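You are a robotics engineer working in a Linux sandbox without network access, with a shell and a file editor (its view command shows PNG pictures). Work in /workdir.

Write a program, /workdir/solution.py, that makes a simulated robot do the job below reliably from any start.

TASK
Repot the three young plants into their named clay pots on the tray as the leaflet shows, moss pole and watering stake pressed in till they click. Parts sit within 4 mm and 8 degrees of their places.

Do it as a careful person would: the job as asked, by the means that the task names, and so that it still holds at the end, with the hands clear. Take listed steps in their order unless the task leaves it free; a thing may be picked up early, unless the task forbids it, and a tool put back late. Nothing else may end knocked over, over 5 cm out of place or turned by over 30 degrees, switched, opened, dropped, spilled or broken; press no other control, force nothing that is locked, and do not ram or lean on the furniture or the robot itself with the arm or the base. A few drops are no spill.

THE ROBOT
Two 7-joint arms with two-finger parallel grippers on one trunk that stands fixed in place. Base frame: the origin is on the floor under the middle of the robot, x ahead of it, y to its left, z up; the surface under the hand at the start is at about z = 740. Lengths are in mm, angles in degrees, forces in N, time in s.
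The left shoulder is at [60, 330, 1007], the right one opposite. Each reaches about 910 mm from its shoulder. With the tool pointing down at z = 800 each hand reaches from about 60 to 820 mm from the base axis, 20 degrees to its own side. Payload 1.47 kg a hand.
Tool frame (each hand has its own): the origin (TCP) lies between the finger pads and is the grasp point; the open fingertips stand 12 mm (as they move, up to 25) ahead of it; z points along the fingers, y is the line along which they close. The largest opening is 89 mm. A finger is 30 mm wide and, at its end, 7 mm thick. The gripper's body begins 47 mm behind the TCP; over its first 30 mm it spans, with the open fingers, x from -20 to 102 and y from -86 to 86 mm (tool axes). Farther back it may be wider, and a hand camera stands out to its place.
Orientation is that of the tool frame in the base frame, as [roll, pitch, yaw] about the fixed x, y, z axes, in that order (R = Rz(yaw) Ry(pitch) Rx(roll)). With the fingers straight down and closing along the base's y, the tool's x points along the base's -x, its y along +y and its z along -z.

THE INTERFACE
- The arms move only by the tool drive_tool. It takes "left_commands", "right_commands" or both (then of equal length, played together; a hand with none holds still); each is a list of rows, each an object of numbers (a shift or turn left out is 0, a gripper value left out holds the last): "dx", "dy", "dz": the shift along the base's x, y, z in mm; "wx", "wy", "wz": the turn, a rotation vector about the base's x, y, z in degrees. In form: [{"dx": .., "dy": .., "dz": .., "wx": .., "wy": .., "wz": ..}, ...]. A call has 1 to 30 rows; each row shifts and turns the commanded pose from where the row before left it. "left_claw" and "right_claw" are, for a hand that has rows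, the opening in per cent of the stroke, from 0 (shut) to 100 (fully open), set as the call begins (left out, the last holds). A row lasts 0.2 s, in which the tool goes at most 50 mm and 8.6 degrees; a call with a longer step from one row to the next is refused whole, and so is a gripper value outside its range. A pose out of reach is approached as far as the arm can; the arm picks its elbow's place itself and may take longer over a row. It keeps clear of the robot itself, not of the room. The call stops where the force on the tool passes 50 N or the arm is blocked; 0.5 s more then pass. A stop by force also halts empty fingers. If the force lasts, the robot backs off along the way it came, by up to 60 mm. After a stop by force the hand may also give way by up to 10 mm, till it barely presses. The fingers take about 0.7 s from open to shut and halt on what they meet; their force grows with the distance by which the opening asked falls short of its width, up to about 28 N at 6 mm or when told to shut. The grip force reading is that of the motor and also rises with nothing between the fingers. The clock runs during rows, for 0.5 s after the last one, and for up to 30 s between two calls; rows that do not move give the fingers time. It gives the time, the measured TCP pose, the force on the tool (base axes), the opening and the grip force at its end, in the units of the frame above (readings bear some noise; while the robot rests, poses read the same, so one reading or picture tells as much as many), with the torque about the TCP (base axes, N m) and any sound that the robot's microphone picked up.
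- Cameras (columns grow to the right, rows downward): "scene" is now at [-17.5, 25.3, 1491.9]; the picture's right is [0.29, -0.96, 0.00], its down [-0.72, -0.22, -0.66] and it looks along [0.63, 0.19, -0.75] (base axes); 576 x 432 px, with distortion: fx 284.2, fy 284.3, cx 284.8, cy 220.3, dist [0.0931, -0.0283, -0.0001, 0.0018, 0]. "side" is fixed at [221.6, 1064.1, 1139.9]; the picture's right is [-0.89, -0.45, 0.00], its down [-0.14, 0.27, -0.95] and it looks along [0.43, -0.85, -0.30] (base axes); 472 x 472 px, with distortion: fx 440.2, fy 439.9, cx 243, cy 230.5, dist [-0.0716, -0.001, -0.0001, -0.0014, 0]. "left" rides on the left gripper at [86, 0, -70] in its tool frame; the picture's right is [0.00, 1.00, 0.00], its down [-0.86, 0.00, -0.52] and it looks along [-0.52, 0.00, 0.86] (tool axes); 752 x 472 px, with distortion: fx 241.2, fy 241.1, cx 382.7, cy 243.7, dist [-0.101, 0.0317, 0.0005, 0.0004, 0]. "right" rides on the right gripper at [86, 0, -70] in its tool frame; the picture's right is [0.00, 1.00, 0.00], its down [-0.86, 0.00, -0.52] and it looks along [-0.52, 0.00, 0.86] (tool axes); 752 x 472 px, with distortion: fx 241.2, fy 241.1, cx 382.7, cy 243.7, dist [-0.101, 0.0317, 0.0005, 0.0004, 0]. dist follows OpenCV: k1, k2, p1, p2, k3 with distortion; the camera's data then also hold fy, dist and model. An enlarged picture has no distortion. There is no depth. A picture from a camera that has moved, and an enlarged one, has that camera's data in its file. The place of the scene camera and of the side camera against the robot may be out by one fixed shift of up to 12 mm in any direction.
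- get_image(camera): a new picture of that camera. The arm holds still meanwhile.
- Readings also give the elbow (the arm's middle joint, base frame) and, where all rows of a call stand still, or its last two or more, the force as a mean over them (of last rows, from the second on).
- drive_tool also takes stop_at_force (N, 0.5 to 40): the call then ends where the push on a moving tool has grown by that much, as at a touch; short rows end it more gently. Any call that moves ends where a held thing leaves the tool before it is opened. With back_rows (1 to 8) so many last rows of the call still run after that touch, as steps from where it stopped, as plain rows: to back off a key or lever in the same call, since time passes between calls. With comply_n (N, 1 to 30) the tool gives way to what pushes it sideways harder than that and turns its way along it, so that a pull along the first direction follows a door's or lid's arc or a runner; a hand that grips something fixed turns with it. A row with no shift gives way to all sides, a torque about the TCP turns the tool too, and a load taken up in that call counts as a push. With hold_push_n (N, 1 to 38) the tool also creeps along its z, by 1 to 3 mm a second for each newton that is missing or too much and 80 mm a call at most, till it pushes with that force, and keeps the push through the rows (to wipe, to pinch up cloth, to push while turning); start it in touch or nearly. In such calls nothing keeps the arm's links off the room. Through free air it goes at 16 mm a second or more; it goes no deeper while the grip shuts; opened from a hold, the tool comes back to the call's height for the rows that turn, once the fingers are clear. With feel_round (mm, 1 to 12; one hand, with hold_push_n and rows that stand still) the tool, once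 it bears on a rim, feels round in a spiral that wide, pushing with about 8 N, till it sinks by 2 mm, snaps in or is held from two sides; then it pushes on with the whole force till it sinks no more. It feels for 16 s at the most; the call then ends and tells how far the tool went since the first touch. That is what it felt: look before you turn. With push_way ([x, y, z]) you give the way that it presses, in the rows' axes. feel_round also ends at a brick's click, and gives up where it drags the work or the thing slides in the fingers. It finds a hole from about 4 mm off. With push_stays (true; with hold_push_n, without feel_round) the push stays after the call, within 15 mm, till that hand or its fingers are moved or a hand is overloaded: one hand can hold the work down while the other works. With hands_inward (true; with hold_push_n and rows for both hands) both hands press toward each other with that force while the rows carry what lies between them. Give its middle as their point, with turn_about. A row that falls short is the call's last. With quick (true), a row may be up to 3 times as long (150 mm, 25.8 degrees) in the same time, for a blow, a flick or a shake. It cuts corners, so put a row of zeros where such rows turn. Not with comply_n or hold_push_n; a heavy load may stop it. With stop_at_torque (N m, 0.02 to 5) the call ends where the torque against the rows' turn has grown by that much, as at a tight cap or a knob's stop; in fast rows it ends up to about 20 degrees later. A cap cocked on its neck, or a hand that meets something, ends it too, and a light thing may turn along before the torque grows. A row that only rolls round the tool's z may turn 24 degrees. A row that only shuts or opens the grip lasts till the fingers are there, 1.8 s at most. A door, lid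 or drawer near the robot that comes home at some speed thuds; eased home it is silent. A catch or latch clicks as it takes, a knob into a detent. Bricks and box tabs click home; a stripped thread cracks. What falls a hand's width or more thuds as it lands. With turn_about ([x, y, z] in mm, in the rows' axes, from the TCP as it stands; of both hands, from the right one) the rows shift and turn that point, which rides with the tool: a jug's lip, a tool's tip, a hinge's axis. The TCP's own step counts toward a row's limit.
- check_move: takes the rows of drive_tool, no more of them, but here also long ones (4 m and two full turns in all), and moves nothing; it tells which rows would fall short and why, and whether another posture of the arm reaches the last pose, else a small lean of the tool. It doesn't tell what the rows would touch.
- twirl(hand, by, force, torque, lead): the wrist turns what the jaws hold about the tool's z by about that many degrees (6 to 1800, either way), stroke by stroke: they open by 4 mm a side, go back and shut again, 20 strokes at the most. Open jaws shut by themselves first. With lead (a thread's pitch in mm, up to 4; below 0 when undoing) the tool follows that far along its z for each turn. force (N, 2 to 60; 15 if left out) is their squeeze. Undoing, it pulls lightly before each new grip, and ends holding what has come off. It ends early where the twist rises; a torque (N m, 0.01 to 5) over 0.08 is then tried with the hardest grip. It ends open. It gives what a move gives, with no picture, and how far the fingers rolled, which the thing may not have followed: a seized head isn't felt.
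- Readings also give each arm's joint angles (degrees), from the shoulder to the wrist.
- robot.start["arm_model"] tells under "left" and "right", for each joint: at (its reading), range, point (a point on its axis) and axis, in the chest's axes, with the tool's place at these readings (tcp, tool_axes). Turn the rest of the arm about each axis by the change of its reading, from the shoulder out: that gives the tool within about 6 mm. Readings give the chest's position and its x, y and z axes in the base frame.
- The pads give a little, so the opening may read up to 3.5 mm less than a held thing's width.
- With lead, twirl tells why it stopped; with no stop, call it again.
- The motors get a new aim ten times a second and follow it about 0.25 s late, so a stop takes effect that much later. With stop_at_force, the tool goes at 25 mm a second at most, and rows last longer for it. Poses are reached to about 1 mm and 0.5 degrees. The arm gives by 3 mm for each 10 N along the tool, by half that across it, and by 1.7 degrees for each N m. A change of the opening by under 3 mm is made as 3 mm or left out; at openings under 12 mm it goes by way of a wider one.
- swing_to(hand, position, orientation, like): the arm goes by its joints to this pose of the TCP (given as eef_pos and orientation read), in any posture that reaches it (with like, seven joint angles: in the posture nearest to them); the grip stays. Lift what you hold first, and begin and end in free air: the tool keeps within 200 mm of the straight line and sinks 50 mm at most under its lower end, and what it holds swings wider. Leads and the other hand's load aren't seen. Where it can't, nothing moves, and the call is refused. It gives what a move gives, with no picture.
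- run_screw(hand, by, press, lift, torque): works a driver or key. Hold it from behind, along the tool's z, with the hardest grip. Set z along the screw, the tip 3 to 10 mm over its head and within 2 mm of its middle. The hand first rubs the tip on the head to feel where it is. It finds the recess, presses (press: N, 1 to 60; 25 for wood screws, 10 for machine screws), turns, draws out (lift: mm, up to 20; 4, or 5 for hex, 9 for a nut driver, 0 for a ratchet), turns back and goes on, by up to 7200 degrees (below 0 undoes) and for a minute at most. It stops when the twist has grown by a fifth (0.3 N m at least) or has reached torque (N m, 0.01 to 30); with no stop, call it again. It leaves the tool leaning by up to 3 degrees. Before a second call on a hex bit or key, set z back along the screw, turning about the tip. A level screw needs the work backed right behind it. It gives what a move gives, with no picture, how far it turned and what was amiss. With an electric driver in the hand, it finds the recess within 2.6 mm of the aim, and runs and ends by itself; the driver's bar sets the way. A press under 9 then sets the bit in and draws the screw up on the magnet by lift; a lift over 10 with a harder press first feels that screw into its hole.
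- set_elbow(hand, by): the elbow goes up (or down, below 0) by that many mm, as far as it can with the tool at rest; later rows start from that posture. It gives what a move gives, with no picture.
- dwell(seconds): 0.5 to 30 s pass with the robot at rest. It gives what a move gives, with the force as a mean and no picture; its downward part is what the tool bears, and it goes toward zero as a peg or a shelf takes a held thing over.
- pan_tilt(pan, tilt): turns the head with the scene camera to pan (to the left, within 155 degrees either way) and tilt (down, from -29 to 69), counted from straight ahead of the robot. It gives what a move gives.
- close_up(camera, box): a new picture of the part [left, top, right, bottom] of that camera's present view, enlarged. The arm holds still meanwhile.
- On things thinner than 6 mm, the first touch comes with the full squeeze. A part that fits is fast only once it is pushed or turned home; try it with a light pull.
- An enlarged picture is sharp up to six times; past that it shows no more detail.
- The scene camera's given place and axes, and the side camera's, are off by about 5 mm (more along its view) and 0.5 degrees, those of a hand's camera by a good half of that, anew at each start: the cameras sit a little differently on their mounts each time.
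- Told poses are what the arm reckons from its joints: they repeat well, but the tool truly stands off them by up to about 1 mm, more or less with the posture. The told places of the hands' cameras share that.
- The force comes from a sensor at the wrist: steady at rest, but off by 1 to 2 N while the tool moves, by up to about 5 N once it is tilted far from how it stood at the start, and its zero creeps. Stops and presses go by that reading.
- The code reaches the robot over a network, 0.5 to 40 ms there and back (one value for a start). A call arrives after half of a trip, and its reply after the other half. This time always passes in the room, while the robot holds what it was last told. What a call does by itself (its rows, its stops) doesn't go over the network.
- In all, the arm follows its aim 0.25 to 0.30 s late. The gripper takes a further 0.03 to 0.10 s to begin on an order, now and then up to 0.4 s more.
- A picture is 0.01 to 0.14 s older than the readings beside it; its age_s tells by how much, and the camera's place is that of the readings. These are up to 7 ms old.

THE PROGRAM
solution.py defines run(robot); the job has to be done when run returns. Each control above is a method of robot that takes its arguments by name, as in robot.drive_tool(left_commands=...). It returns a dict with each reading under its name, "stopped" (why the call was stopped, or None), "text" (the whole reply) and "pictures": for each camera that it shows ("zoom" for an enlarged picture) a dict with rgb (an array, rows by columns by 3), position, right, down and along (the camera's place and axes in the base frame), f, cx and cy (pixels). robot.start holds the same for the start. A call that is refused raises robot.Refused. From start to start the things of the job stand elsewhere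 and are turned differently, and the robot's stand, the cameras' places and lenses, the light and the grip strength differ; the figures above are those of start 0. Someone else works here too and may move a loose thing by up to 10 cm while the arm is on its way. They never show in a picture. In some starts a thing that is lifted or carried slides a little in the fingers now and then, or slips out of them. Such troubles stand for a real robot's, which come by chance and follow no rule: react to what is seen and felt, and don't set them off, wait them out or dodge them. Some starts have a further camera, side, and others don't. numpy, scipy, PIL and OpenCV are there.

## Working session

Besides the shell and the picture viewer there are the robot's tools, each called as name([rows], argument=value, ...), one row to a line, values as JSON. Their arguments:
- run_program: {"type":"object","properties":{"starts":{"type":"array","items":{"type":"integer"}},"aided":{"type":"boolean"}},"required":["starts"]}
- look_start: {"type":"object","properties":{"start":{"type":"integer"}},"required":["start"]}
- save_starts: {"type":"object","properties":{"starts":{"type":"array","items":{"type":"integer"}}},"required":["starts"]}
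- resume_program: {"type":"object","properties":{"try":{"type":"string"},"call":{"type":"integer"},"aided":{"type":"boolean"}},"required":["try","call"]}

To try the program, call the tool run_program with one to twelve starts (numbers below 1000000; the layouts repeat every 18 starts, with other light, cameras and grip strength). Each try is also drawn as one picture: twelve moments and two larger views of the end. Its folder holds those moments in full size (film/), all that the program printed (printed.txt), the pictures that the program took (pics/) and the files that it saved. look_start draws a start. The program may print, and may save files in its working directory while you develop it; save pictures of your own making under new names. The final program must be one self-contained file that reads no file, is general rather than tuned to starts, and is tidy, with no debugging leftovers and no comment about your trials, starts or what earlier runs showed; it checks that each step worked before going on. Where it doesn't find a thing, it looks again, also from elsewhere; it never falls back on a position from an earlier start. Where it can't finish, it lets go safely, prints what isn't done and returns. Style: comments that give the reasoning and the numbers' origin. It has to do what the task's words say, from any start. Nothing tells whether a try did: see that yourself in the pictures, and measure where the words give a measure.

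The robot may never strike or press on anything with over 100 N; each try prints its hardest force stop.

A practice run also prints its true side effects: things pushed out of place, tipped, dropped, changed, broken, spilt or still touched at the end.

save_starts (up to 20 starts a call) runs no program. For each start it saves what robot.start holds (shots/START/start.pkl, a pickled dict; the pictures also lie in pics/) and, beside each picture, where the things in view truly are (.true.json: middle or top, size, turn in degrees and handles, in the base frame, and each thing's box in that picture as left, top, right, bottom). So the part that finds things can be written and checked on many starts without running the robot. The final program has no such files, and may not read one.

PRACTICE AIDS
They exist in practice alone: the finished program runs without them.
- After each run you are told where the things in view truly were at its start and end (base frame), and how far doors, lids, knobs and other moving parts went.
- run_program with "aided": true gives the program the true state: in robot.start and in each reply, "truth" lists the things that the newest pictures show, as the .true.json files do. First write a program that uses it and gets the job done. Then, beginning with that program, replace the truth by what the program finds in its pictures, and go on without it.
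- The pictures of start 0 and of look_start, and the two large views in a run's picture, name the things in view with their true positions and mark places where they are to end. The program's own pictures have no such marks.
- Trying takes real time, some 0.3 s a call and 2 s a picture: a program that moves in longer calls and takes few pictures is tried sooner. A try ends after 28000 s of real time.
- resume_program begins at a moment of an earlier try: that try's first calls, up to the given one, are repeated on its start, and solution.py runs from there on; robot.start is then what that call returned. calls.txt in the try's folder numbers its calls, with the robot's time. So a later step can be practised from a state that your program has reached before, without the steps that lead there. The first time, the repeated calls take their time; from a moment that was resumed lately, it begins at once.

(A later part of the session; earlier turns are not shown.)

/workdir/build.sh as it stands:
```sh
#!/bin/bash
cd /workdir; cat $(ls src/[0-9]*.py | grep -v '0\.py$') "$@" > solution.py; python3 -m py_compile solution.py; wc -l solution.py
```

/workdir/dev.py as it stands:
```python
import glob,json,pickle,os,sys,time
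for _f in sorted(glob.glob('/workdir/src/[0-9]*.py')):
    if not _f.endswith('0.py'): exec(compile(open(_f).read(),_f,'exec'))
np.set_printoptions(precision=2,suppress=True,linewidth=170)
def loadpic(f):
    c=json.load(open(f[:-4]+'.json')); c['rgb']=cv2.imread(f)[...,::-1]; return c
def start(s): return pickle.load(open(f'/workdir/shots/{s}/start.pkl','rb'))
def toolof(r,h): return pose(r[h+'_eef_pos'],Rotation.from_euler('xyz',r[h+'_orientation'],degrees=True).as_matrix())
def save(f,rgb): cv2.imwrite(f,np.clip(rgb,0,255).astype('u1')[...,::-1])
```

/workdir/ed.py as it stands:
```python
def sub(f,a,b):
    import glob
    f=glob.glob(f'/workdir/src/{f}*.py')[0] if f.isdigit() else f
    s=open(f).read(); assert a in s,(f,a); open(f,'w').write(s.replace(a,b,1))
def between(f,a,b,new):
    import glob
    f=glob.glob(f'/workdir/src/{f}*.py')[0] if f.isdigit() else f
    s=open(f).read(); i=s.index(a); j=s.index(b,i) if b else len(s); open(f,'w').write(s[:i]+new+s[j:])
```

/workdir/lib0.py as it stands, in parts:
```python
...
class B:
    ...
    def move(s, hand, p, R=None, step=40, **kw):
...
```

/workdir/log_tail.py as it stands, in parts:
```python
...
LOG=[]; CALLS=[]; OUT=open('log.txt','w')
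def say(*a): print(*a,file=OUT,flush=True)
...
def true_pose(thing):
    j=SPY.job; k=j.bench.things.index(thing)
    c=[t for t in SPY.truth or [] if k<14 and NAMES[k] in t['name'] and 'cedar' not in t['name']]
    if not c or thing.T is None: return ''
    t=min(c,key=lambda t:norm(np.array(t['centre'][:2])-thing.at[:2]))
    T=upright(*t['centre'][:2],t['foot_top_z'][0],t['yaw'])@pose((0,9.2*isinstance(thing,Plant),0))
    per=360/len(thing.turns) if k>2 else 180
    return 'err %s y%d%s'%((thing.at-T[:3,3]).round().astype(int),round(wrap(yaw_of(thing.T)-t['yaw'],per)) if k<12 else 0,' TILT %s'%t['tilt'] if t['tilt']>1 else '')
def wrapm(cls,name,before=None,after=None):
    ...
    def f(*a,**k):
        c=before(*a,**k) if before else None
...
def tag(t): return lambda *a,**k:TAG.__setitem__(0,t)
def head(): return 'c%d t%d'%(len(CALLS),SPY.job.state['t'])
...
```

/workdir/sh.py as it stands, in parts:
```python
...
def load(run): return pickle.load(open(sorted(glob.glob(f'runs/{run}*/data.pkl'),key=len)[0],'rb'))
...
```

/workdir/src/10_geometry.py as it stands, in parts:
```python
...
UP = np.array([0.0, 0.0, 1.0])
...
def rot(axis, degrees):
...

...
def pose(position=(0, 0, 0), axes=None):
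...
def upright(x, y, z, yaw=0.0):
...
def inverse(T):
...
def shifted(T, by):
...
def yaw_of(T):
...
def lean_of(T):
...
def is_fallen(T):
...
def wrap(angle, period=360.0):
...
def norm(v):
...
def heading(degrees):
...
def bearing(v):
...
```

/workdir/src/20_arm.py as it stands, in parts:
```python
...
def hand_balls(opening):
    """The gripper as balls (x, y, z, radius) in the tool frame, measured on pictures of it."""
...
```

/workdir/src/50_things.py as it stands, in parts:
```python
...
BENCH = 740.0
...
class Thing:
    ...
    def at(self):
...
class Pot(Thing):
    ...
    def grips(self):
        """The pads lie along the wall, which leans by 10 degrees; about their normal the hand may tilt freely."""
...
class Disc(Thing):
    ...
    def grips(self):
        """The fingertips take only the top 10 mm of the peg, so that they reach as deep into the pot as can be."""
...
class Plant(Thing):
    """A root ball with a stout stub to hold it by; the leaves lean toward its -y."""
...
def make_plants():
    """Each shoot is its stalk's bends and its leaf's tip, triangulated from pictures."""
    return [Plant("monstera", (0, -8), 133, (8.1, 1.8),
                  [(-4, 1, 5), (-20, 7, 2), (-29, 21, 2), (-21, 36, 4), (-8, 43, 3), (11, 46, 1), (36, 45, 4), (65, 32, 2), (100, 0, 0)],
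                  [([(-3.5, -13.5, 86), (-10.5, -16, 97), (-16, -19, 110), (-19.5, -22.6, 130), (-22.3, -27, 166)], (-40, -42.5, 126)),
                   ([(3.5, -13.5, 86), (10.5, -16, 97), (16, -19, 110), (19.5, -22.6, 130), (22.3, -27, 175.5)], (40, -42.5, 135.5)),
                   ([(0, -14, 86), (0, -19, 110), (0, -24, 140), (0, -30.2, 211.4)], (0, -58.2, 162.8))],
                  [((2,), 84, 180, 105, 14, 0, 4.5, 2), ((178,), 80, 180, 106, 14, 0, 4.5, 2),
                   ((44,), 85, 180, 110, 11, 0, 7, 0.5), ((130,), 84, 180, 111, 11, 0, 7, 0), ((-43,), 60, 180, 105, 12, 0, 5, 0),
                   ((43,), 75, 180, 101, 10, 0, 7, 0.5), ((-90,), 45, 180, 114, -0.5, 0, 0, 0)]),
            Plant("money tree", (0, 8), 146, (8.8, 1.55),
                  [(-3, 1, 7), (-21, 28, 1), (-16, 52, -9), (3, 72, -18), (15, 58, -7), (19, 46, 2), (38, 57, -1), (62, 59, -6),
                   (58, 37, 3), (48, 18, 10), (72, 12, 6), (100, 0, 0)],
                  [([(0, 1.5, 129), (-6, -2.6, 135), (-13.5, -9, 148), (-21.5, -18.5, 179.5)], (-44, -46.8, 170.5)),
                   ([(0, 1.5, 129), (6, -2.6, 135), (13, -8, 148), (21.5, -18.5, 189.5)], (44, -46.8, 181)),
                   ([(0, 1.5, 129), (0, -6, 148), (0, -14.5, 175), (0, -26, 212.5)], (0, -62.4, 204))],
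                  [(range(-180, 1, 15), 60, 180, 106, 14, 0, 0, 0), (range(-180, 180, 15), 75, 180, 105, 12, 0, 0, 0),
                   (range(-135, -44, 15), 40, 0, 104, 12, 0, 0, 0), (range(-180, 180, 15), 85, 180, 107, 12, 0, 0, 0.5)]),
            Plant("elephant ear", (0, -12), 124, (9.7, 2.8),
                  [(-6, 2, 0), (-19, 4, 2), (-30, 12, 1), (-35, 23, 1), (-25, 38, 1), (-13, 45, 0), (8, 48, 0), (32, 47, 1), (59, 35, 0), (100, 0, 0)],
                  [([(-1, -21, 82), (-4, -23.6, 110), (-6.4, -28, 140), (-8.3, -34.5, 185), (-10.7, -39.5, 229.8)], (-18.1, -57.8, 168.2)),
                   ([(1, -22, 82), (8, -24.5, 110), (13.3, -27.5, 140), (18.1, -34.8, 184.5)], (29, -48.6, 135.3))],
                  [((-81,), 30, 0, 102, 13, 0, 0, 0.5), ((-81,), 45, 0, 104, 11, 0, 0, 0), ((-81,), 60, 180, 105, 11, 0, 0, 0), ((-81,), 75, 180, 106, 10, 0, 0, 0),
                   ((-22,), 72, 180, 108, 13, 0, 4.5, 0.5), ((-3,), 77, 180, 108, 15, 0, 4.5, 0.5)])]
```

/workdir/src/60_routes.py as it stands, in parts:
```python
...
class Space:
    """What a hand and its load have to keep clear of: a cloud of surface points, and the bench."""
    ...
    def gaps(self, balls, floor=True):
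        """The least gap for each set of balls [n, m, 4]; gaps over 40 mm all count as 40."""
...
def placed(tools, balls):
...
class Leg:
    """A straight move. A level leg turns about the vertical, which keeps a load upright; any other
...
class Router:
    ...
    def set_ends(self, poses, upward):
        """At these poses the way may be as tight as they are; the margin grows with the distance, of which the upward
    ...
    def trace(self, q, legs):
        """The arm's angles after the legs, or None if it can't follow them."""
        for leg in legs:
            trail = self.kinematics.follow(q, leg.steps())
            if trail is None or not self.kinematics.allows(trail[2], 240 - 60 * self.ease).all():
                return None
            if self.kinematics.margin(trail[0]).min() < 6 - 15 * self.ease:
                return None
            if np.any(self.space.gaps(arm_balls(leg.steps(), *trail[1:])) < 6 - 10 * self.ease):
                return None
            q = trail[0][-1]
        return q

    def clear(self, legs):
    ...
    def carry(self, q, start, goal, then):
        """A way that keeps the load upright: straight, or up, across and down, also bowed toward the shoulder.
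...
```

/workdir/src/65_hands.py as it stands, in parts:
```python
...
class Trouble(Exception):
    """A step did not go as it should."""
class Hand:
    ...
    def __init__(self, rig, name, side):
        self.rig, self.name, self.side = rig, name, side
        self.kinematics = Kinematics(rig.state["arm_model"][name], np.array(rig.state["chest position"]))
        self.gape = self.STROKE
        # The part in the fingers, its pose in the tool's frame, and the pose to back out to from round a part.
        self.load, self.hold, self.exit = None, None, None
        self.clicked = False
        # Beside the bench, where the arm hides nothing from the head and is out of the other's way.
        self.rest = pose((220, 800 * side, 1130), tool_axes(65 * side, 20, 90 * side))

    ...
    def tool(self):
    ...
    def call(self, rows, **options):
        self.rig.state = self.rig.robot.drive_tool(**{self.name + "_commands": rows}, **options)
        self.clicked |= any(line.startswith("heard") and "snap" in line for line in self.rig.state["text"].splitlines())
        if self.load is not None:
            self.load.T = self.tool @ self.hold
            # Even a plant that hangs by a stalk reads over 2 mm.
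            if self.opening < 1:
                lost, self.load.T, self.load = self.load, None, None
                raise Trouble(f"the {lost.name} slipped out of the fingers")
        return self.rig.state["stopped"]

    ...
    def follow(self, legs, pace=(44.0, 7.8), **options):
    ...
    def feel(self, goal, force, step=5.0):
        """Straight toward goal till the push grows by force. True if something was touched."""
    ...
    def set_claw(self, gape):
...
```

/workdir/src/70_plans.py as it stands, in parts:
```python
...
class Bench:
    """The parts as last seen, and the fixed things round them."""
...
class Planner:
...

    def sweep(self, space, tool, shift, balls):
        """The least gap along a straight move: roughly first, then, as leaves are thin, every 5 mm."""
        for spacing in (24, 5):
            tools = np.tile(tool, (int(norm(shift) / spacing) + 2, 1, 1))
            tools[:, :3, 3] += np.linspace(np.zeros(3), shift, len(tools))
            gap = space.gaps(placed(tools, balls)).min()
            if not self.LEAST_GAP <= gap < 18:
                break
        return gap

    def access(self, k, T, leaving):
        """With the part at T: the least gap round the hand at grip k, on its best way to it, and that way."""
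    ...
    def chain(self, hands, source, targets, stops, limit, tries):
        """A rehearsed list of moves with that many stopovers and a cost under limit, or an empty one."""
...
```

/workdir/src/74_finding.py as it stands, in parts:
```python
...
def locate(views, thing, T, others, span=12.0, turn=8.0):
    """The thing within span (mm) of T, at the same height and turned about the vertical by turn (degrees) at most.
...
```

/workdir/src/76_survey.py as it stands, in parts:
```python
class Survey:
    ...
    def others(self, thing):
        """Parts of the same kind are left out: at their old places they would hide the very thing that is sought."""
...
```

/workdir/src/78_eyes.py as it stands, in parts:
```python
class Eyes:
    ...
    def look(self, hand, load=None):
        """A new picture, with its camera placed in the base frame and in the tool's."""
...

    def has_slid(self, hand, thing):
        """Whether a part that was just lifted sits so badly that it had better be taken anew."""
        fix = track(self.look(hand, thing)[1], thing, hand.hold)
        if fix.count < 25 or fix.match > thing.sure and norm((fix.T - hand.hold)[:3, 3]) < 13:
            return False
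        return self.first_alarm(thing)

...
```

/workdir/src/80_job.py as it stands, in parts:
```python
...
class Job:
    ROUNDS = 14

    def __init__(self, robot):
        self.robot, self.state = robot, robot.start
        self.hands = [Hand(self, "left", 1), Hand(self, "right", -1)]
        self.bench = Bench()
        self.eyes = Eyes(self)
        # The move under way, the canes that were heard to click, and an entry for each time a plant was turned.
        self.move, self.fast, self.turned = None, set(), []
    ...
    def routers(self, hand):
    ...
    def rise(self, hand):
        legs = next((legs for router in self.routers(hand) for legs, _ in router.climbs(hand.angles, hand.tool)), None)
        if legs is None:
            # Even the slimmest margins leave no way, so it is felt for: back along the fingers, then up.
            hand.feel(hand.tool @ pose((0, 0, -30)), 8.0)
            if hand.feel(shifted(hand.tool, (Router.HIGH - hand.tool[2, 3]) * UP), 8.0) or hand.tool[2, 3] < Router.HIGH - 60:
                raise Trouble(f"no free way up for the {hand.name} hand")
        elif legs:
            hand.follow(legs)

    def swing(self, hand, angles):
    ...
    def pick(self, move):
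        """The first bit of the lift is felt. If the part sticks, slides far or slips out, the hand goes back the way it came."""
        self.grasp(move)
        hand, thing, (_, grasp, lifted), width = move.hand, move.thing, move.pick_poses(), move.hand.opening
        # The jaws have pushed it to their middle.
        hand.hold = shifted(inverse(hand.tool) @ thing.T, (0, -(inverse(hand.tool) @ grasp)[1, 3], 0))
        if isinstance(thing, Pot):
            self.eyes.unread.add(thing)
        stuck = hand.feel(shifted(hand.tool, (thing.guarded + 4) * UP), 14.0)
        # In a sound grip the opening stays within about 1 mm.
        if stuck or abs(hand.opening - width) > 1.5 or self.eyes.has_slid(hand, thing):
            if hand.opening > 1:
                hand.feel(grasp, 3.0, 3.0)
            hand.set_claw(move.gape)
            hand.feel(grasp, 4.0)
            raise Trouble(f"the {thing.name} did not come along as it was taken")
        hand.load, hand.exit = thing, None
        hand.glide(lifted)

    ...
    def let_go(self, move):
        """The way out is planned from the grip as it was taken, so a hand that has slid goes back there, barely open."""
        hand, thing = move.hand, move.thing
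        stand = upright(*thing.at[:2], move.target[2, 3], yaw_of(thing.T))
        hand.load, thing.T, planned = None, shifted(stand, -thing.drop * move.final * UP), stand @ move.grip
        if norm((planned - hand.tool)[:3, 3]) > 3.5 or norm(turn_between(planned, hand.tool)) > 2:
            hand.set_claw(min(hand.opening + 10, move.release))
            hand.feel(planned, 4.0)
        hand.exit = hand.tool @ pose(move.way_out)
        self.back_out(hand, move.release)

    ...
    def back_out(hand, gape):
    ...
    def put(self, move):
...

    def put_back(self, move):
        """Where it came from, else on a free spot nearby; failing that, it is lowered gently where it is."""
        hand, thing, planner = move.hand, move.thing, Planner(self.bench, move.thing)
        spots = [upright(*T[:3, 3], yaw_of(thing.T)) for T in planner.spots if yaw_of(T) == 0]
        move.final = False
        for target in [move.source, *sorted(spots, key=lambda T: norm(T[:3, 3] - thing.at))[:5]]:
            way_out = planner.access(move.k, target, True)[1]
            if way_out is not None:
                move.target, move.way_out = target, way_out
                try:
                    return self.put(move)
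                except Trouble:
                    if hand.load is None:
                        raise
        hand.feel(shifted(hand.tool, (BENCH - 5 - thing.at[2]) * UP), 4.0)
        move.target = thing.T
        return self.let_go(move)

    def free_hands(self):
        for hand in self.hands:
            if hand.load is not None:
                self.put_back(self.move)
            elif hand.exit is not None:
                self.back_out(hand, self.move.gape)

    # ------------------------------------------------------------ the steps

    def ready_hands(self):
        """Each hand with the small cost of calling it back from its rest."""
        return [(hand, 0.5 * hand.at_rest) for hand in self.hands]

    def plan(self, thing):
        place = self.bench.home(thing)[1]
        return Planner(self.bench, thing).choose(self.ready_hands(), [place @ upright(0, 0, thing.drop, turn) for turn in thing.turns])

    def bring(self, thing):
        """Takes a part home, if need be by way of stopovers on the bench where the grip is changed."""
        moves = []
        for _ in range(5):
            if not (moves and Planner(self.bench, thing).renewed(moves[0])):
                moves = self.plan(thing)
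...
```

```bash
cd /workdir && cat > e9.py <<'EOF'
from ed import *
sub('50','''((-90,), 45, 180, 114, -0.5, 0, 0, 0)]),''','''((-90,), 45, 180, 114, -0.5, 0, 0, 0),
                   ((-90,), 88, 180, 103, 14, 0, 0, 12)]),''')
sub('50','''((-3,), 77, 180, 108, 15, 0, 4.5, 0.5)])]''','''((-3,), 77, 180, 108, 15, 0, 4.5, 0.5),
                   ((99,), 85, 180, 104, 13, 0, 0, 12), ((158, 177), 84, 180, 106, 13, 0, 4.5, 12)])]''')
EOF
python3 e9.py && ./build.sh && python3 - <<'EOF'
import os; os.chdir('/workdir')
from dev import *
b=Bench()
for p in (b.plants[0],b.plants[2]):
    own=Space([p.cloud],-1000)
    for g,w,d in p.grips():
        op=hand_balls(w+22); tools=np.array([g@pose((0,0,-d)) for d in range(0,72,6)])
        print(p.name,round(bearing(g[:3,2])),round(180-lean_of(g)),w,d,own.gaps(placed(tools,op)).min().round(1),own.gaps(placed(g,hand_balls(w))).min().round(1))
EOF
(timeout 500 python3 t58.py 3 20 2 > o10a.txt 2>&1 &) ; timeout 500 python3 t58.py 4 24 0 > o10b.txt 2>&1; sleep 15; cat o10a.txt o10b.txt | sort -k2,2 | cut -c1-150
```

```text
2141 solution.py
monstera 2 84 24 2 8.7 0.8
monstera 177 80 24 2 11.6 0.8
monstera 45 85 33 0.5 8.1 0.4
monstera 129 84 34 0 8.8 1.0
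monstera -40 60 33 0 9.1 0.7
monstera 45 75 31 0.5 5.2 0.4
monstera -90 45 17 0 4.1 0.4
monstera -90 88 39 12 12.1 0.8
elephant ear -81 30 17 0.5 10.7 0.1
elephant ear -81 45 17 0 11.1 0.1
elephant ear -81 60 18 0 11.4 0.7
elephant ear -81 75 18 0 11.3 0.3
elephant ear -21 72 25 0.5 11.0 0.5
elephant ear -2 77 24 0.5 10.8 0.3
elephant ear 99 85 19 12 11.1 0.4
elephant ear 158 84 25 12 11.4 0.5
elephant ear 177 84 24 12 11.3 0.2
0 elephant ear [565. 322.] head 75 down az 103 [('l', 99, 85), ('l', -81, 60)] 2
1 elephant ear [398.  49.] head 103 down az -104 [('l', -81, 60)] 2
1 elephant ear [423. 139.] head -109 down az 2 [('r', -21, 72), ('l', -81, 60)] 1
1 elephant ear [556.  99.] head -139 down az 39 [('r', 99, 85), ('l', -81, 60)] 2
10 elephant ear [381. 539.] head 71 down az 75 [('l', -2, 77), ('l', -81, 30)] 8
11 elephant ear [477. 275.] head 86 down az -164 NONE 18
14 elephant ear [434. 345.] head -24 down az 8 [('l', -21, 72), ('l', -81, 30)] 2
15 elephant ear [572. 532.] head -20 down az -134 NONE 0
16 elephant ear [437. 165.] head 74 down az 148 [('l', 158, 84), ('l', -81, 30)] 1
16 elephant ear [506. 370.] head 73 down az 69 [('l', -2, 77), ('l', -81, 60)] 5
16 elephant ear [620.  53.] head 98 down az 169 [('l', 158, 84), ('l', -81, 30)] 1
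17 elephant ear [387. 177.] head 99 down az 38 [('l', 99, 85), ('l', -81, 60)] 2
5 elephant ear [638. 462.] head 115 down az 26 [('l', -2, 77)] 0
6 elephant ear [402.  87.] head 14 down az 177 [('l', 158, 84), ('l', -81, 30)] 1
6 elephant ear [586. 536.] head 167 down az -45 [('l', -81, 60)] 5
6 elephant ear [641. 509.] head 32 down az 117 [('l', 99, 85), ('l', -81, 60)] 1
7 elephant ear [430. -23.] head 155 down az 92 [('r', 99, 85), ('l', -81, 30)] 1
8 elephant ear [415. 108.] head 43 down az -30 [('l', -81, 60)] 1
8 elephant ear [466. 140.] head 113 down az -115 [('l', -81, 60)] 1
9 elephant ear [499.  32.] head 147 down az 39 [('r', -2, 77), ('l', -81, 30)] 3
0 monstera [ 634. -150.] head -167 down az -91 NONE 32
10 monstera [549. 150.] head 60 down az 132 [('l', 129, 84), ('l', 45, 85)] 1
11 monstera [387. 532.] head -4 down az -156 [('l', -90, 45), ('l', 45, 85)] 2
12 monstera [610. 559.] head 45 down az 173 [('l', 177, 80), ('l', 45, 85)] 1
13 monstera [407. 242.] head 4 down az -171 [('l', 129, 84), ('l', 45, 85)] 5
13 monstera [446. 483.] head -161 down az 63 [('l', 45, 85)] 2
13 monstera [521. 485.] head -77 down az 75 [('l', 45, 85)] 0
14 monstera [533. 305.] head -167 down az 43 [('l', 45, 85)] 1
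16 monstera [506. 535.] head 104 down az -174 [('l', 177, 80), ('l', 45, 85)] 14
16 monstera [615. 374.] head -9 down az 102 NONE 0
17 monstera [637. 365.] head 122 down az 63 [('l', 45, 85)] 1
17 monstera [638. 458.] head -79 down az 8 [('l', 45, 85)] 0
2 monstera [489.  50.] head 139 down az 30 [('l', 45, 85)] 1
2 monstera [539. 477.] head 51 down az -16 [('l', -40, 60), ('l', 45, 85)] 2
2 monstera [541. 394.] head 110 down az 75 NONE 3
3 monstera [416. 455.] head 84 down az -162 [('l', 177, 80), ('l', 45, 85)] 1
3 monstera [562. 423.] head 167 down az 96 [('l', 45, 85)] 2
3 monstera [599.  50.] head 74 down az 148 [('l', 129, 84), ('l', 45, 85)] 4
5 monstera [ 392. -119.] head 154 down az 61 [('l', 45, 85)] 1
8 monstera [509. 349.] head 92 down az -4 [('l', -40, 60), ('l', 45, 85)] 4
9 monstera [404.  60.] head -157 down az 99 [('l', 45, 85)] 0
9 monstera [412. 299.] head 103 down az 0 [('l', 45, 85), ('l', 45, 85)] 5
9 monstera [429. 414.] head -149 down az 91 [('l', 45, 85)] 0
9 monstera [498. 538.] head -81 down az 45 [('l', 45, 85)] 0
```

```bash
cd /workdir && cat > e10.py <<'EOF'
from ed import *
sub('50','''((-90,), 45, 180, 114, -0.5, 0, 0, 0),
                   ((-90,), 88, 180, 103, 14, 0, 0, 12)]),''','''((-90,), 45, 180, 114, -0.5, 0, 0, 0)]),''')
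sub('50','((158, 177), 84, 180, 106, 13, 0, 4.5, 12)])]','((158, 177), 84, 180, 106, 13, 0, 4.5, 12), ((-125,), 84, 180, 103, 13, 0, 0, 16)])]')
sub('65','''        self.clicked = False
''','''        # The opening under which the load no longer is in a proper grip, and whether it came to that.
        self.least, self.slipped = 0.0, False
        self.clicked = False
''')
between('65','            # Even a plant that hangs by a stalk','        return self.rig.state["stopped"]','''            if self.opening < self.least:
                name, self.slipped, self.least = self.load.name, True, 1.0
                # A stalk reads over 2 mm, and begins about 35 mm over the grip.
                if self.opening < 1:
                    self.load = None
                    raise Trouble(f"the {name} slipped out of the fingers")
                self.hold = self.hold @ pose(-35 * UP)
                raise Trouble(f"the {name} slid down in the fingers")
''')
sub('78','''    def has_slid(self''','''    def seek(self, hand, move):
        """A part that has slipped is looked for under the hand, so that the hand's way out can lead round it."""
        thing, view = move.thing, self.look(hand)[0]
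        below = upright(*thing.at[:2], BENCH, yaw_of(thing.T))
        fix = max((locate([view], thing, T, self.bench.things, span, 25) for T, span in ((below, 70), (move.source, 15), (move.target, 15))), key=merit)
        thing.T = fix.T if fix.match > thing.sure else below

    def has_slid(self''')
sub('80','''        hand.load, hand.exit = thing, None
''','''        hand.load, hand.exit, hand.least = thing, None, min(0.6 * width, 12)
''')
sub('80','''        if legs:
            hand.follow(legs, (32.0, 7.0))
''','''        for leg in legs:
            hand.follow([leg], (32.0, 7.0))
''')
sub('80','''        stand = upright(*thing.at[:2], move.target[2, 3], yaw_of(thing.T))
''','''        stand = thing.T if is_fallen(thing.T) else upright(*thing.at[:2], move.target[2, 3], yaw_of(thing.T))
''')
between('80','    def put_back','    # ------------------------------------------------------------ the steps','''    def put_back(self, move):
        """Where it came from, else on a free spot nearby; failing that, it is lowered gently where it is."""
        hand, thing, planner = move.hand, move.thing, Planner(self.bench, move.thing)
        move.final = False
        for target in [move.source, *planner.spots_nearby()]:
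            way_out = planner.access(move.k, target, True)[1]
            if way_out is not None:
                move.target, move.way_out = target, way_out
                try:
                    return self.put(move)
                except Trouble:
                    if hand.load is None or hand.slipped:
                        raise
        hand.feel(shifted(hand.tool, (BENCH - 5 - thing.at[2]) * UP), 4.0)
        move.target = thing.T
        return self.let_go(move)

    def set_down(self, move):
        """A plant that hangs by a stalk hangs askew. It is lowered onto a free spot till it bears, and then freed at once,
        so that it can right itself."""
        hand, thing = move.hand, move.thing
        move.grip, thing.T = inverse(hand.hold), hand.tool @ hand.hold
        for move.target in Planner(self.bench, thing).spots_nearby():
            try:
                self.carry(move)
                break
            except Trouble:
                if hand.load is None:
                    raise
        hand.feel(shifted(hand.tool, (BENCH - 25 - thing.at[2]) * UP), 3.0, 3.0)
        hand.load = None
        hand.set_claw(move.release + 15)
        self.state = self.robot.dwell(seconds=1.0)

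    def free_hands(self):
        for hand in self.hands:
            if hand.slipped:
                if hand.load is not None:
                    self.set_down(self.move)
                hand.slipped = False
                self.eyes.seek(hand, self.move)
            elif hand.load is not None:
                self.put_back(self.move)
            elif hand.exit is not None:
                self.back_out(hand, self.move.gape)

''')
sub('70','''    def sweep(self''','''    def spots_nearby(self):
        spots = [upright(*T[:3, 3], yaw_of(self.thing.T)) for T in self.spots if yaw_of(T) == 0]
        return sorted(spots, key=lambda T: norm(T[:3, 3] - self.thing.at))[:5]

    def sweep(self''')
EOF
python3 e10.py && ./build.sh && cat twist_tail.py; grep -n "gape" src/65_hands.py; sed -n 1,40p truth_tail.py
```

```text
2178 solution.py

_work=Job.work
def work(j):
    _work(j)
    if j.open_parts(): return
    say('######## EXPERIMENT')
    for p,a in zip(j.bench.plants,(9,-8,-9)):
        c=j.bench.cane_in(p); p.T=p.T@upright(0,0,0,a)
        try: j.straighten(p)
        except Trouble: j.free_hands()
        p.T=p.T@upright(0,0,0,-a)
    j.turned.clear(); _work(j)
Job.work=work
15:        self.gape = self.STROKE
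45:            return hand_balls(self.gape)
100:    def claw(self, gape):
101:        return {self.name + "_claw": float(np.clip(100 * gape / self.STROKE, 0, 100))}
103:    def set_claw(self, gape):
104:        self.gape = gape
105:        self.call([{}], **self.claw(gape))

import pickle, time, traceback
def fill(b,tr):
    g=lambda n:[t for t in tr if n in t['name']]
    P=lambda t,yaw=None:upright(*t['centre'][:2],t['foot_top_z'][0],t['yaw'] if yaw is None else yaw)
    t=g('tray')[0]; b.tray.T=P(t,wrap(t['yaw']+90,180)-90)
    for p in b.pots: p.T=P(g(p.name.split()[0]+' windowsill')[0])
    for d,p in zip(b.discs,b.pots): d.T=p.T@pose((0,0,5))
    for d,t in zip(b.discs,g('disc')): d.T=P(t)
    for p in b.plants: p.T=P(g(p.name)[0])@pose((0,9.2,0))
    b.pack.T=P(g('pack')[0],wrap(g('pack')[0]['yaw']+90,180)) if g('pack') else b.pack.T if b.pack.T is not None else upright(*b.plants[1].at[:2],740,yaw_of(b.plants[1].T))
    b.pole.T=P(g('pole')[0]); b.stake.T=P(g('stake')[0]); b.block.T=upright(*(b.pole.at+b.stake.at)[:2]/2,740,bearing(b.pole.at-b.stake.at))
LOG=[]; CALLS=[]; OUT=open('log.txt','w')
def say(*a): print(*a,file=OUT,flush=True)
class Spy:
    def __init__(s,r): s.r=r; s.start=r.start; s.Refused=r.Refused; s.truth=r.start.get('truth')
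    def __getattr__(s,n):
        def f(**k):
            r=getattr(s.r,n)(**k); s.truth=r.get('truth')
            CALLS.append(dict(name=n,args={a:b for a,b in k.items() if 'commands' not in a},hand=[a[0] for a in k if 'commands' in a],**{a:b for a,b in r.items() if a not in('pictures',)}))
            h=[l for l in r['text'].split('\n') if l.startswith('heard')]
            if h: say('  HEARD',h,len(CALLS))
            return r
        return f
class Eyes:
    def __init__(s,job): s.job=job
    def shot(s,tag,cam,thing=None,box=None):
        j=s.job; r=j.robot.get_image(camera=cam) if box is None else j.robot.close_up(camera=cam,box=box)
        LOG.append(dict(tag=tag,cam=cam,call=len(CALLS),thing=thing and j.bench.things.index(thing),pic=list(r['pictures'].values())[0],truth=r.get('truth'),state={k:v for k,v in j.state.items() if k not in('pictures','truth')},belief=[t.T for t in j.bench.things],load=[(h.load and j.bench.things.index(h.load),h.hold,h.gape) for h in j.hands]))
        return r['truth']
    def true_pose(s,tr,thing):
        c=[t for t in tr if all(w in t['name'] for w in thing.name.split())]
        if not c: say('   not in truth'); return None
        t=min(c,key=lambda t:norm(np.array(t['centre'][:2])-thing.at[:2]))
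        T=upright(*t['centre'][:2],t['foot_top_z'][0],t['yaw'])@pose((0,9.2*isinstance(thing,Plant),0))
        say('   truth',t['centre'],'yaw',t['yaw'],'tilt',t['tilt'],'diff',(T[:3,3]-thing.at).round(1),round(wrap(t['yaw']-yaw_of(thing.T))))
        return T
    def read(s,hand,tag):
        st=s.job.state; say(tag,hand.name,'call',len(CALLS),'t',st['t'],hand.tool[:3,3].round(1),'F',hand.reading('contact_force'),'op',hand.opening,(st['stopped'] or '')[:18])
    def overhead(s,hand,x,y,tag):
```

```bash
cd /workdir && cat > fault_tail.py <<'EOF'

RNG=np.random.default_rng(0); FAULTED=set()
_bring=Job.bring
def bring(j,p):
    global RNG
    if isinstance(p,Plant) and p not in FAULTED:
        if not FAULTED: RNG=np.random.default_rng(int(abs(p.at[0]*100)))
        FAULTED.add(p); pl=Planner(j.bench,p); mode=MODES[RNG.integers(len(MODES))]
        spots=[T for T in pl.spots if pl.others.gaps(np.array([[(*T[:2,3],BENCH+60,60)]]),floor=False)[0]>39 and T[0,3]<600]
        spots=[spots[i] for i in RNG.permutation(len(spots))[:40]]
        for m in pl.chain(j.ready_hands(),p.T,spots,0,np.inf,20):
            m.final=False; say('######## FAULT',mode,p.name); j.pick(m); j.carry(m); h=m.hand
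            if mode=='topple':
                r=j.routers(h)[0]; foot=p.at.copy()
                for a in RNG.permutation(24)*15:
                    G=pose(foot,rot(np.cross(UP,heading(a)),55))@pose(-foot)
                    legs=[Leg(h.tool,G@h.tool,True)]; r.set_ends([h.tool],0)
                    lie=upright(*foot[:2],BENCH,a)@Plant.FALLEN
                    if r.clear(legs) and r.trace(h.angles,legs) is not None and pl.others.gaps(placed(lie,np.array([(0,0,z,45.) for z in(40,120,200)])),floor=False)[0]>5:
                        say('  toward',round(wrap(a-yaw_of(p.T)))); h.follow(legs,(20,5)); h.load=None; h.set_claw(85); j.state=j.robot.dwell(seconds=2); p.T=lie
                        h.feel(h.tool@pose((0,0,-60)),8.); raise Trouble('fault '+p.name)
            h.load=None; h.set_claw(h.opening+9); h.call([{}]); h.set_claw(0); h.load=p; say('  op after',h.opening); h.call([{}])
            j.put(m)
    _bring(j,p)
Job.bring=bring
wrapm(Eyes,'seek',tag('seek'),lambda r,c,e,h,m:say('    seek p%d'%(len(LOG)-1),true_pose(m.thing)))
wrapm(Job,'set_down',lambda j,m:say('    set_down',head()))
MODES=['topple','topple','drop']
EOF
sed -i 's/ROUNDS = 14/ROUNDS = 20/' src/80_job.py; ./build.sh log_tail.py fault_tail.py && (timeout 400 python3 t10.py 0 5 > o10a.txt 2>&1 &) ; timeout 400 python3 t10.py 9 13 > o10b.txt 2>&1; sleep 20; cut -c1-330 o10a.txt o10b.txt
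```

```text
2276 solution.py
start 0  terr L0/10 ;  crea L30/10 ;  slat L135/10 ;  drai L0/8 ;  drai L30/8 ;  drai L0/8 ;  elep L-81/30 ;  mone R15/75 STOP;  mone L45/75 ;  mons R45/75 STOP;  mons L-90/45 STOP;  mons L45/85 ;  moss L120/45 ;  wate L0/15 ; turn mons L120/45; turn mone L60/85; turn elep L-60/15;All three plants are repotted.
   cpu 65 t 559
start 5  terr L0/10 ;  crea L135/10 ;  slat L-60/10 ;  drai L0/0 ;  drai L-150/16 ;  drai L0/8 ;  elep L-81/30 ;  mone L0/75 STOP;  mone L45/75 ;  mons R45/75 STOP;  mons L-90/45 STOP;  mons L45/85 ;  moss L165/45 ;  wate L45/15 ; turn mons L120/45; turn mone L60/85; turn elep L-60/15;All three plants are repotted.
   cpu 66 t 549
start 9  terr L165/10 ;  crea L135/10 ;  slat L-75/10 ;  drai L180/8 ;  drai L120/8 ;  drai L-90/16 ;  elep L-81/30 ;  mone L-30/60 STOP;  mone L45/75 ;  mons R45/75 STOP;  mons L45/85 ;  moss L15/45 ;  wate L-15/15 ; turn mons L60/45; turn mone L60/85; turn elep L-15/75;All three plants are repotted.
   cpu 63 t 514
start 13  terr L-60/10 ;  crea L-135/10 ;  slat L105/10 ;  drai L180/8 ;  drai L180/8 ;  drai L90/16 ;  elep L-21/72 STOP;  elep L-81/60 ;  mone R0/75 STOP;  mone L45/75 ;  mons R45/75 STOP;  mons R177/80 STOP;  mons L45/85 ;  moss L30/45 ;  wate L15/15 ; turn mons L60/45; turn mone L60/85; turn elep L-15/75;All three plants are
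   cpu 95 t 586
```

run_program(starts=[2,4,7,8], aided=true)

```text
start 2: the program ran to its end; ended at 907 s after 495 calls; force stops 0; side effects: none; picture: runs/030_start2/film.png
truly, at the start (base frame, mm): windowsill tray middle [707.0, 206.0, 750.0], turned -90.0 degrees; terracotta windowsill pot middle [707.0, 539.0, 790.0], turned 10.0 degrees; drain disc middle [494.0, 525.0, 755.0], turned 143.0 degrees; young monstera middle [812.0, -101.0, 861.0], turned 5.0 degrees; cream windowsill pot middle [495.0, 410.0, 790.0], turned -89.0 degrees; drain disc middle [567.0, 211.0, 755.0], turned 15.0 degrees; young money tree middle [698.0, -113.0, 856.0], turned 5.0 degrees; slate windowsill pot middle [416.0, 256.0, 790.0], turned -56.0 degrees; drain disc middle [453.0, 123.0, 755.0], turned 149.0 degrees; young elephant ear middle [583.0, -123.0, 872.0], turned 5.0 degrees; moss pole middle [594.0, 27.0, 857.0], turned -96.0 degrees; watering stake middle [534.0, 33.0, 808.0], turned -96.0 degrees; cane block middle [564.0, 30.0, 759.0], turned -96.0 degrees; cedar slat middle [525.0, -415.0, 750.0], turned -88.0 degrees; nursery pack middle [697.0, -103.0, 777.0], turned -85.0 degrees; cedar slat middle [577.0, -419.0, 750.0], turned -91.0 degrees
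truly, at the end (base frame, mm): windowsill tray middle [707.0, 206.0, 750.0], turned -90.0 degrees; terracotta windowsill pot middle [707.0, 339.0, 794.0], turned 89.0 degrees; drain disc middle [708.0, 339.0, 764.0], turned 152.0 degrees; young monstera middle [698.0, 341.0, 869.0], turned -89.0 degrees; cream windowsill pot middle [708.0, 207.0, 794.0], turned -89.0 degrees; drain disc middle [710.0, 207.0, 764.0], turned 28.0 degrees; young money tree middle [696.0, 210.0, 865.0], turned -90.0 degrees; slate windowsill pot middle [706.0, 71.0, 794.0], turned -94.0 degrees; drain disc middle [707.0, 71.0, 764.0], turned 151.0 degrees; young elephant ear middle [709.0, 63.0, 881.0], turned 19.0 degrees; moss pole middle [729.0, 341.0, 908.0], turned -76.0 degrees; watering stake middle [699.0, 92.0, 859.0], turned -57.0 degrees
Looking again, as the elephant ear slipped out of the fingers.
Looking again, as the money tree is not where it was.
Looking again, as the monstera is not where it was.
All three plants are repotted.

start 4: the program ran to its end; ended at 793 s after 415 calls; force stops 0; side effects: none; picture: runs/030_start4/film.png
truly, at the start (base frame, mm): windowsill tray middle [726.0, 153.0, 750.0], turned -89.0 degrees; terracotta windowsill pot middle [681.0, 556.0, 790.0], turned 20.0 degrees; drain disc middle [586.0, 183.0, 755.0], turned 4.0 degrees; young monstera middle [715.0, -182.0, 861.0], turned 12.0 degrees; cream windowsill pot middle [395.0, 428.0, 790.0], turned 117.0 degrees; drain disc middle [494.0, 128.0, 755.0], turned 69.0 degrees; young money tree middle [604.0, -207.0, 856.0], turned 12.0 degrees; slate windowsill pot middle [459.0, 266.0, 790.0], turned -101.0 degrees; drain disc middle [584.0, 66.0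, 755.0], turned -17.0 degrees; young elephant ear middle [491.0, -230.0, 872.0], turned 12.0 degrees; moss pole middle [524.0, -30.0, 857.0], turned -84.0 degrees; watering stake middle [464.0, -36.0, 808.0], turned -84.0 degrees; cane block middle [494.0, -33.0, 759.0], turned -84.0 degrees; nursery pack middle [602.0, -197.0, 777.0], turned -78.0 degrees; cedar slat middle [525.0, -515.0, 750.0], turned -88.0 degrees
truly, at the end (base frame, mm): windowsill tray middle [726.0, 153.0, 750.0], turned -89.0 degrees; terracotta windowsill pot middle [724.0, 287.0, 794.0], turned 89.0 degrees; drain disc middle [722.0, 284.0, 764.0], turned -2.0 degrees; young monstera middle [713.0, 284.0, 869.0], turned -89.0 degrees; cream windowsill pot middle [725.0, 152.0, 794.0], turned 93.0 degrees; drain disc middle [724.0, 153.0, 764.0], turned 92.0 degrees; young money tree middle [716.0, 153.0, 865.0], turned -89.0 degrees; slate windowsill pot middle [727.0, 17.0, 794.0], turned -90.0 degrees; drain disc middle [727.0, 18.0, 764.0], turned -28.0 degrees; young elephant ear middle [729.0, 8.0, 881.0], turned 21.0 degrees; moss pole middle [744.0, 284.0, 908.0], turned -58.0 degrees; watering stake middle [718.0, 37.0, 859.0], turned -85.0 degrees
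Looking again, as the elephant ear slipped out of the fingers.
All three plants are repotted.

start 7: the program ran to its end; ended at 986 s after 449 calls; force stops 0; side effects: none; picture: runs/030_start7/film.png
truly, at the start (base frame, mm): windowsill tray middle [729.0, 95.0, 750.0], turned -91.0 degrees; terracotta windowsill pot middle [722.0, 425.0, 790.0], turned 166.0 degrees; drain disc middle [593.0, 136.0, 755.0], turned -7.0 degrees; young monstera middle [831.0, -211.0, 861.0], turned 13.0 degrees; cream windowsill pot middle [599.0, 571.0, 790.0], turned 5.0 degrees; drain disc middle [599.0, 456.0, 755.0], turned -111.0 degrees; young money tree middle [720.0, -239.0, 856.0], turned 13.0 degrees; slate windowsill pot middle [493.0, 253.0, 790.0], turned 94.0 degrees; drain disc middle [552.0, 41.0, 755.0], turned -136.0 degrees; young elephant ear middle [608.0, -264.0, 872.0], turned 13.0 degrees; moss pole middle [542.0, -58.0, 857.0], turned -86.0 degrees; watering stake middle [482.0, -63.0, 808.0], turned -86.0 degrees; cedar slat middle [525.0, -515.0, 750.0], turned -88.0 degrees; cane block middle [512.0, -60.0, 759.0], turned -86.0 degrees; cedar slat middle [577.0, -519.0, 750.0], turned -91.0 degrees; cedar slat middle [629.0, -523.0, 750.0], turned -89.0 degrees
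truly, at the end (base frame, mm): windowsill tray middle [729.0, 95.0, 750.0], turned -91.0 degrees; terracotta windowsill pot middle [732.0, 232.0, 794.0], turned 88.0 degrees; drain disc middle [729.0, 92.0, 764.0], turned -1.0 degrees; young monstera middle [732.0, -542.0, 806.0], turned 81.0 degrees; cream windowsill pot middle [728.0, 94.0, 794.0], turned -92.0 degrees; drain disc middle [732.0, 232.0, 764.0], turned -120.0 degrees; young money tree middle [719.0, 94.0, 865.0], turned -91.0 degrees; slate windowsill pot middle [726.0, -42.0, 794.0], turned 89.0 degrees; drain disc middle [728.0, -42.0, 764.0], turned -152.0 degrees; young elephant ear middle [730.0, -51.0, 881.0], turned 19.0 degrees; moss pole middle [542.0, -58.0, 857.0], turned -86.0 degrees; watering stake middle [482.0, -63.0, 808.0], turned -86.0 degrees
Looking again, as the drain disc for the slate pot is not where it was.
Looking again, as the elephant ear slipped out of the fingers.
Looking again, as the money tree did not come along as it was taken.
Looking again, as the monstera is not where it was.
Looking again, as not to be found: monstera.
Looking again, as not to be found: monstera.
Looking again, as not to be found: monstera.
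Not in place: monstera, moss pole, watering stake.

start 8: the program ran to its end; ended at 737 s after 378 calls; force stops 0; side effects: none; picture: runs/030_start8/film.png
truly, at the start (base frame, mm): windowsill tray middle [739.0, 149.0, 750.0], turned -90.0 degrees; terracotta windowsill pot middle [722.0, 512.0, 790.0], turned 61.0 degrees; drain disc middle [604.0, 173.0, 755.0], turned -25.0 degrees; young monstera middle [826.0, -283.0, 861.0], turned -20.0 degrees; cream windowsill pot middle [490.0, 503.0, 790.0], turned -81.0 degrees; drain disc middle [589.0, 83.0, 755.0], turned -105.0 degrees; young money tree middle [718.0, -245.0, 856.0], turned -20.0 degrees; slate windowsill pot middle [505.0, 326.0, 790.0], turned -87.0 degrees; drain disc middle [459.0, 84.0, 755.0], turned 105.0 degrees; young elephant ear middle [610.0, -205.0, 872.0], turned -20.0 degrees; moss pole middle [617.0, -48.0, 857.0], turned -67.0 degrees; watering stake middle [562.0, -72.0, 808.0], turned -67.0 degrees; cane block middle [590.0, -60.0, 759.0], turned -67.0 degrees; cedar slat middle [525.0, -515.0, 750.0], turned -88.0 degrees; nursery pack middle [722.0, -236.0, 777.0], turned -110.0 degrees
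truly, at the end (base frame, mm): windowsill tray middle [739.0, 149.0, 750.0], turned -90.0 degrees; terracotta windowsill pot middle [739.0, 282.0, 794.0], turned 92.0 degrees; drain disc middle [741.0, 283.0, 764.0], turned -28.0 degrees; young monstera middle [438.0, -71.0, 779.0], turned -149.0 degrees; cream windowsill pot middle [738.0, 149.0, 794.0], turned -89.0 degrees; drain disc middle [739.0, 150.0, 764.0], turned -90.0 degrees; young money tree middle [730.0, 149.0, 865.0], turned -90.0 degrees; slate windowsill pot middle [740.0, 15.0, 794.0], turned -87.0 degrees; drain disc middle [742.0, 15.0, 764.0], turned 89.0 degrees; young elephant ear middle [743.0, 7.0, 881.0], turned 20.0 degrees; moss pole middle [617.0, -48.0, 857.0], turned -67.0 degrees; watering stake middle [562.0, -72.0, 808.0], turned -67.0 degrees
Looking again, as the money tree is not where it was.
Looking again, as the monstera is not where it was.
Looking again, as the monstera did not come along as it was taken.
Looking again, as the monstera did not come along as it was taken.
Looking again, as the monstera did not come along as it was taken.
Not in place: monstera, moss pole, watering stake.
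```

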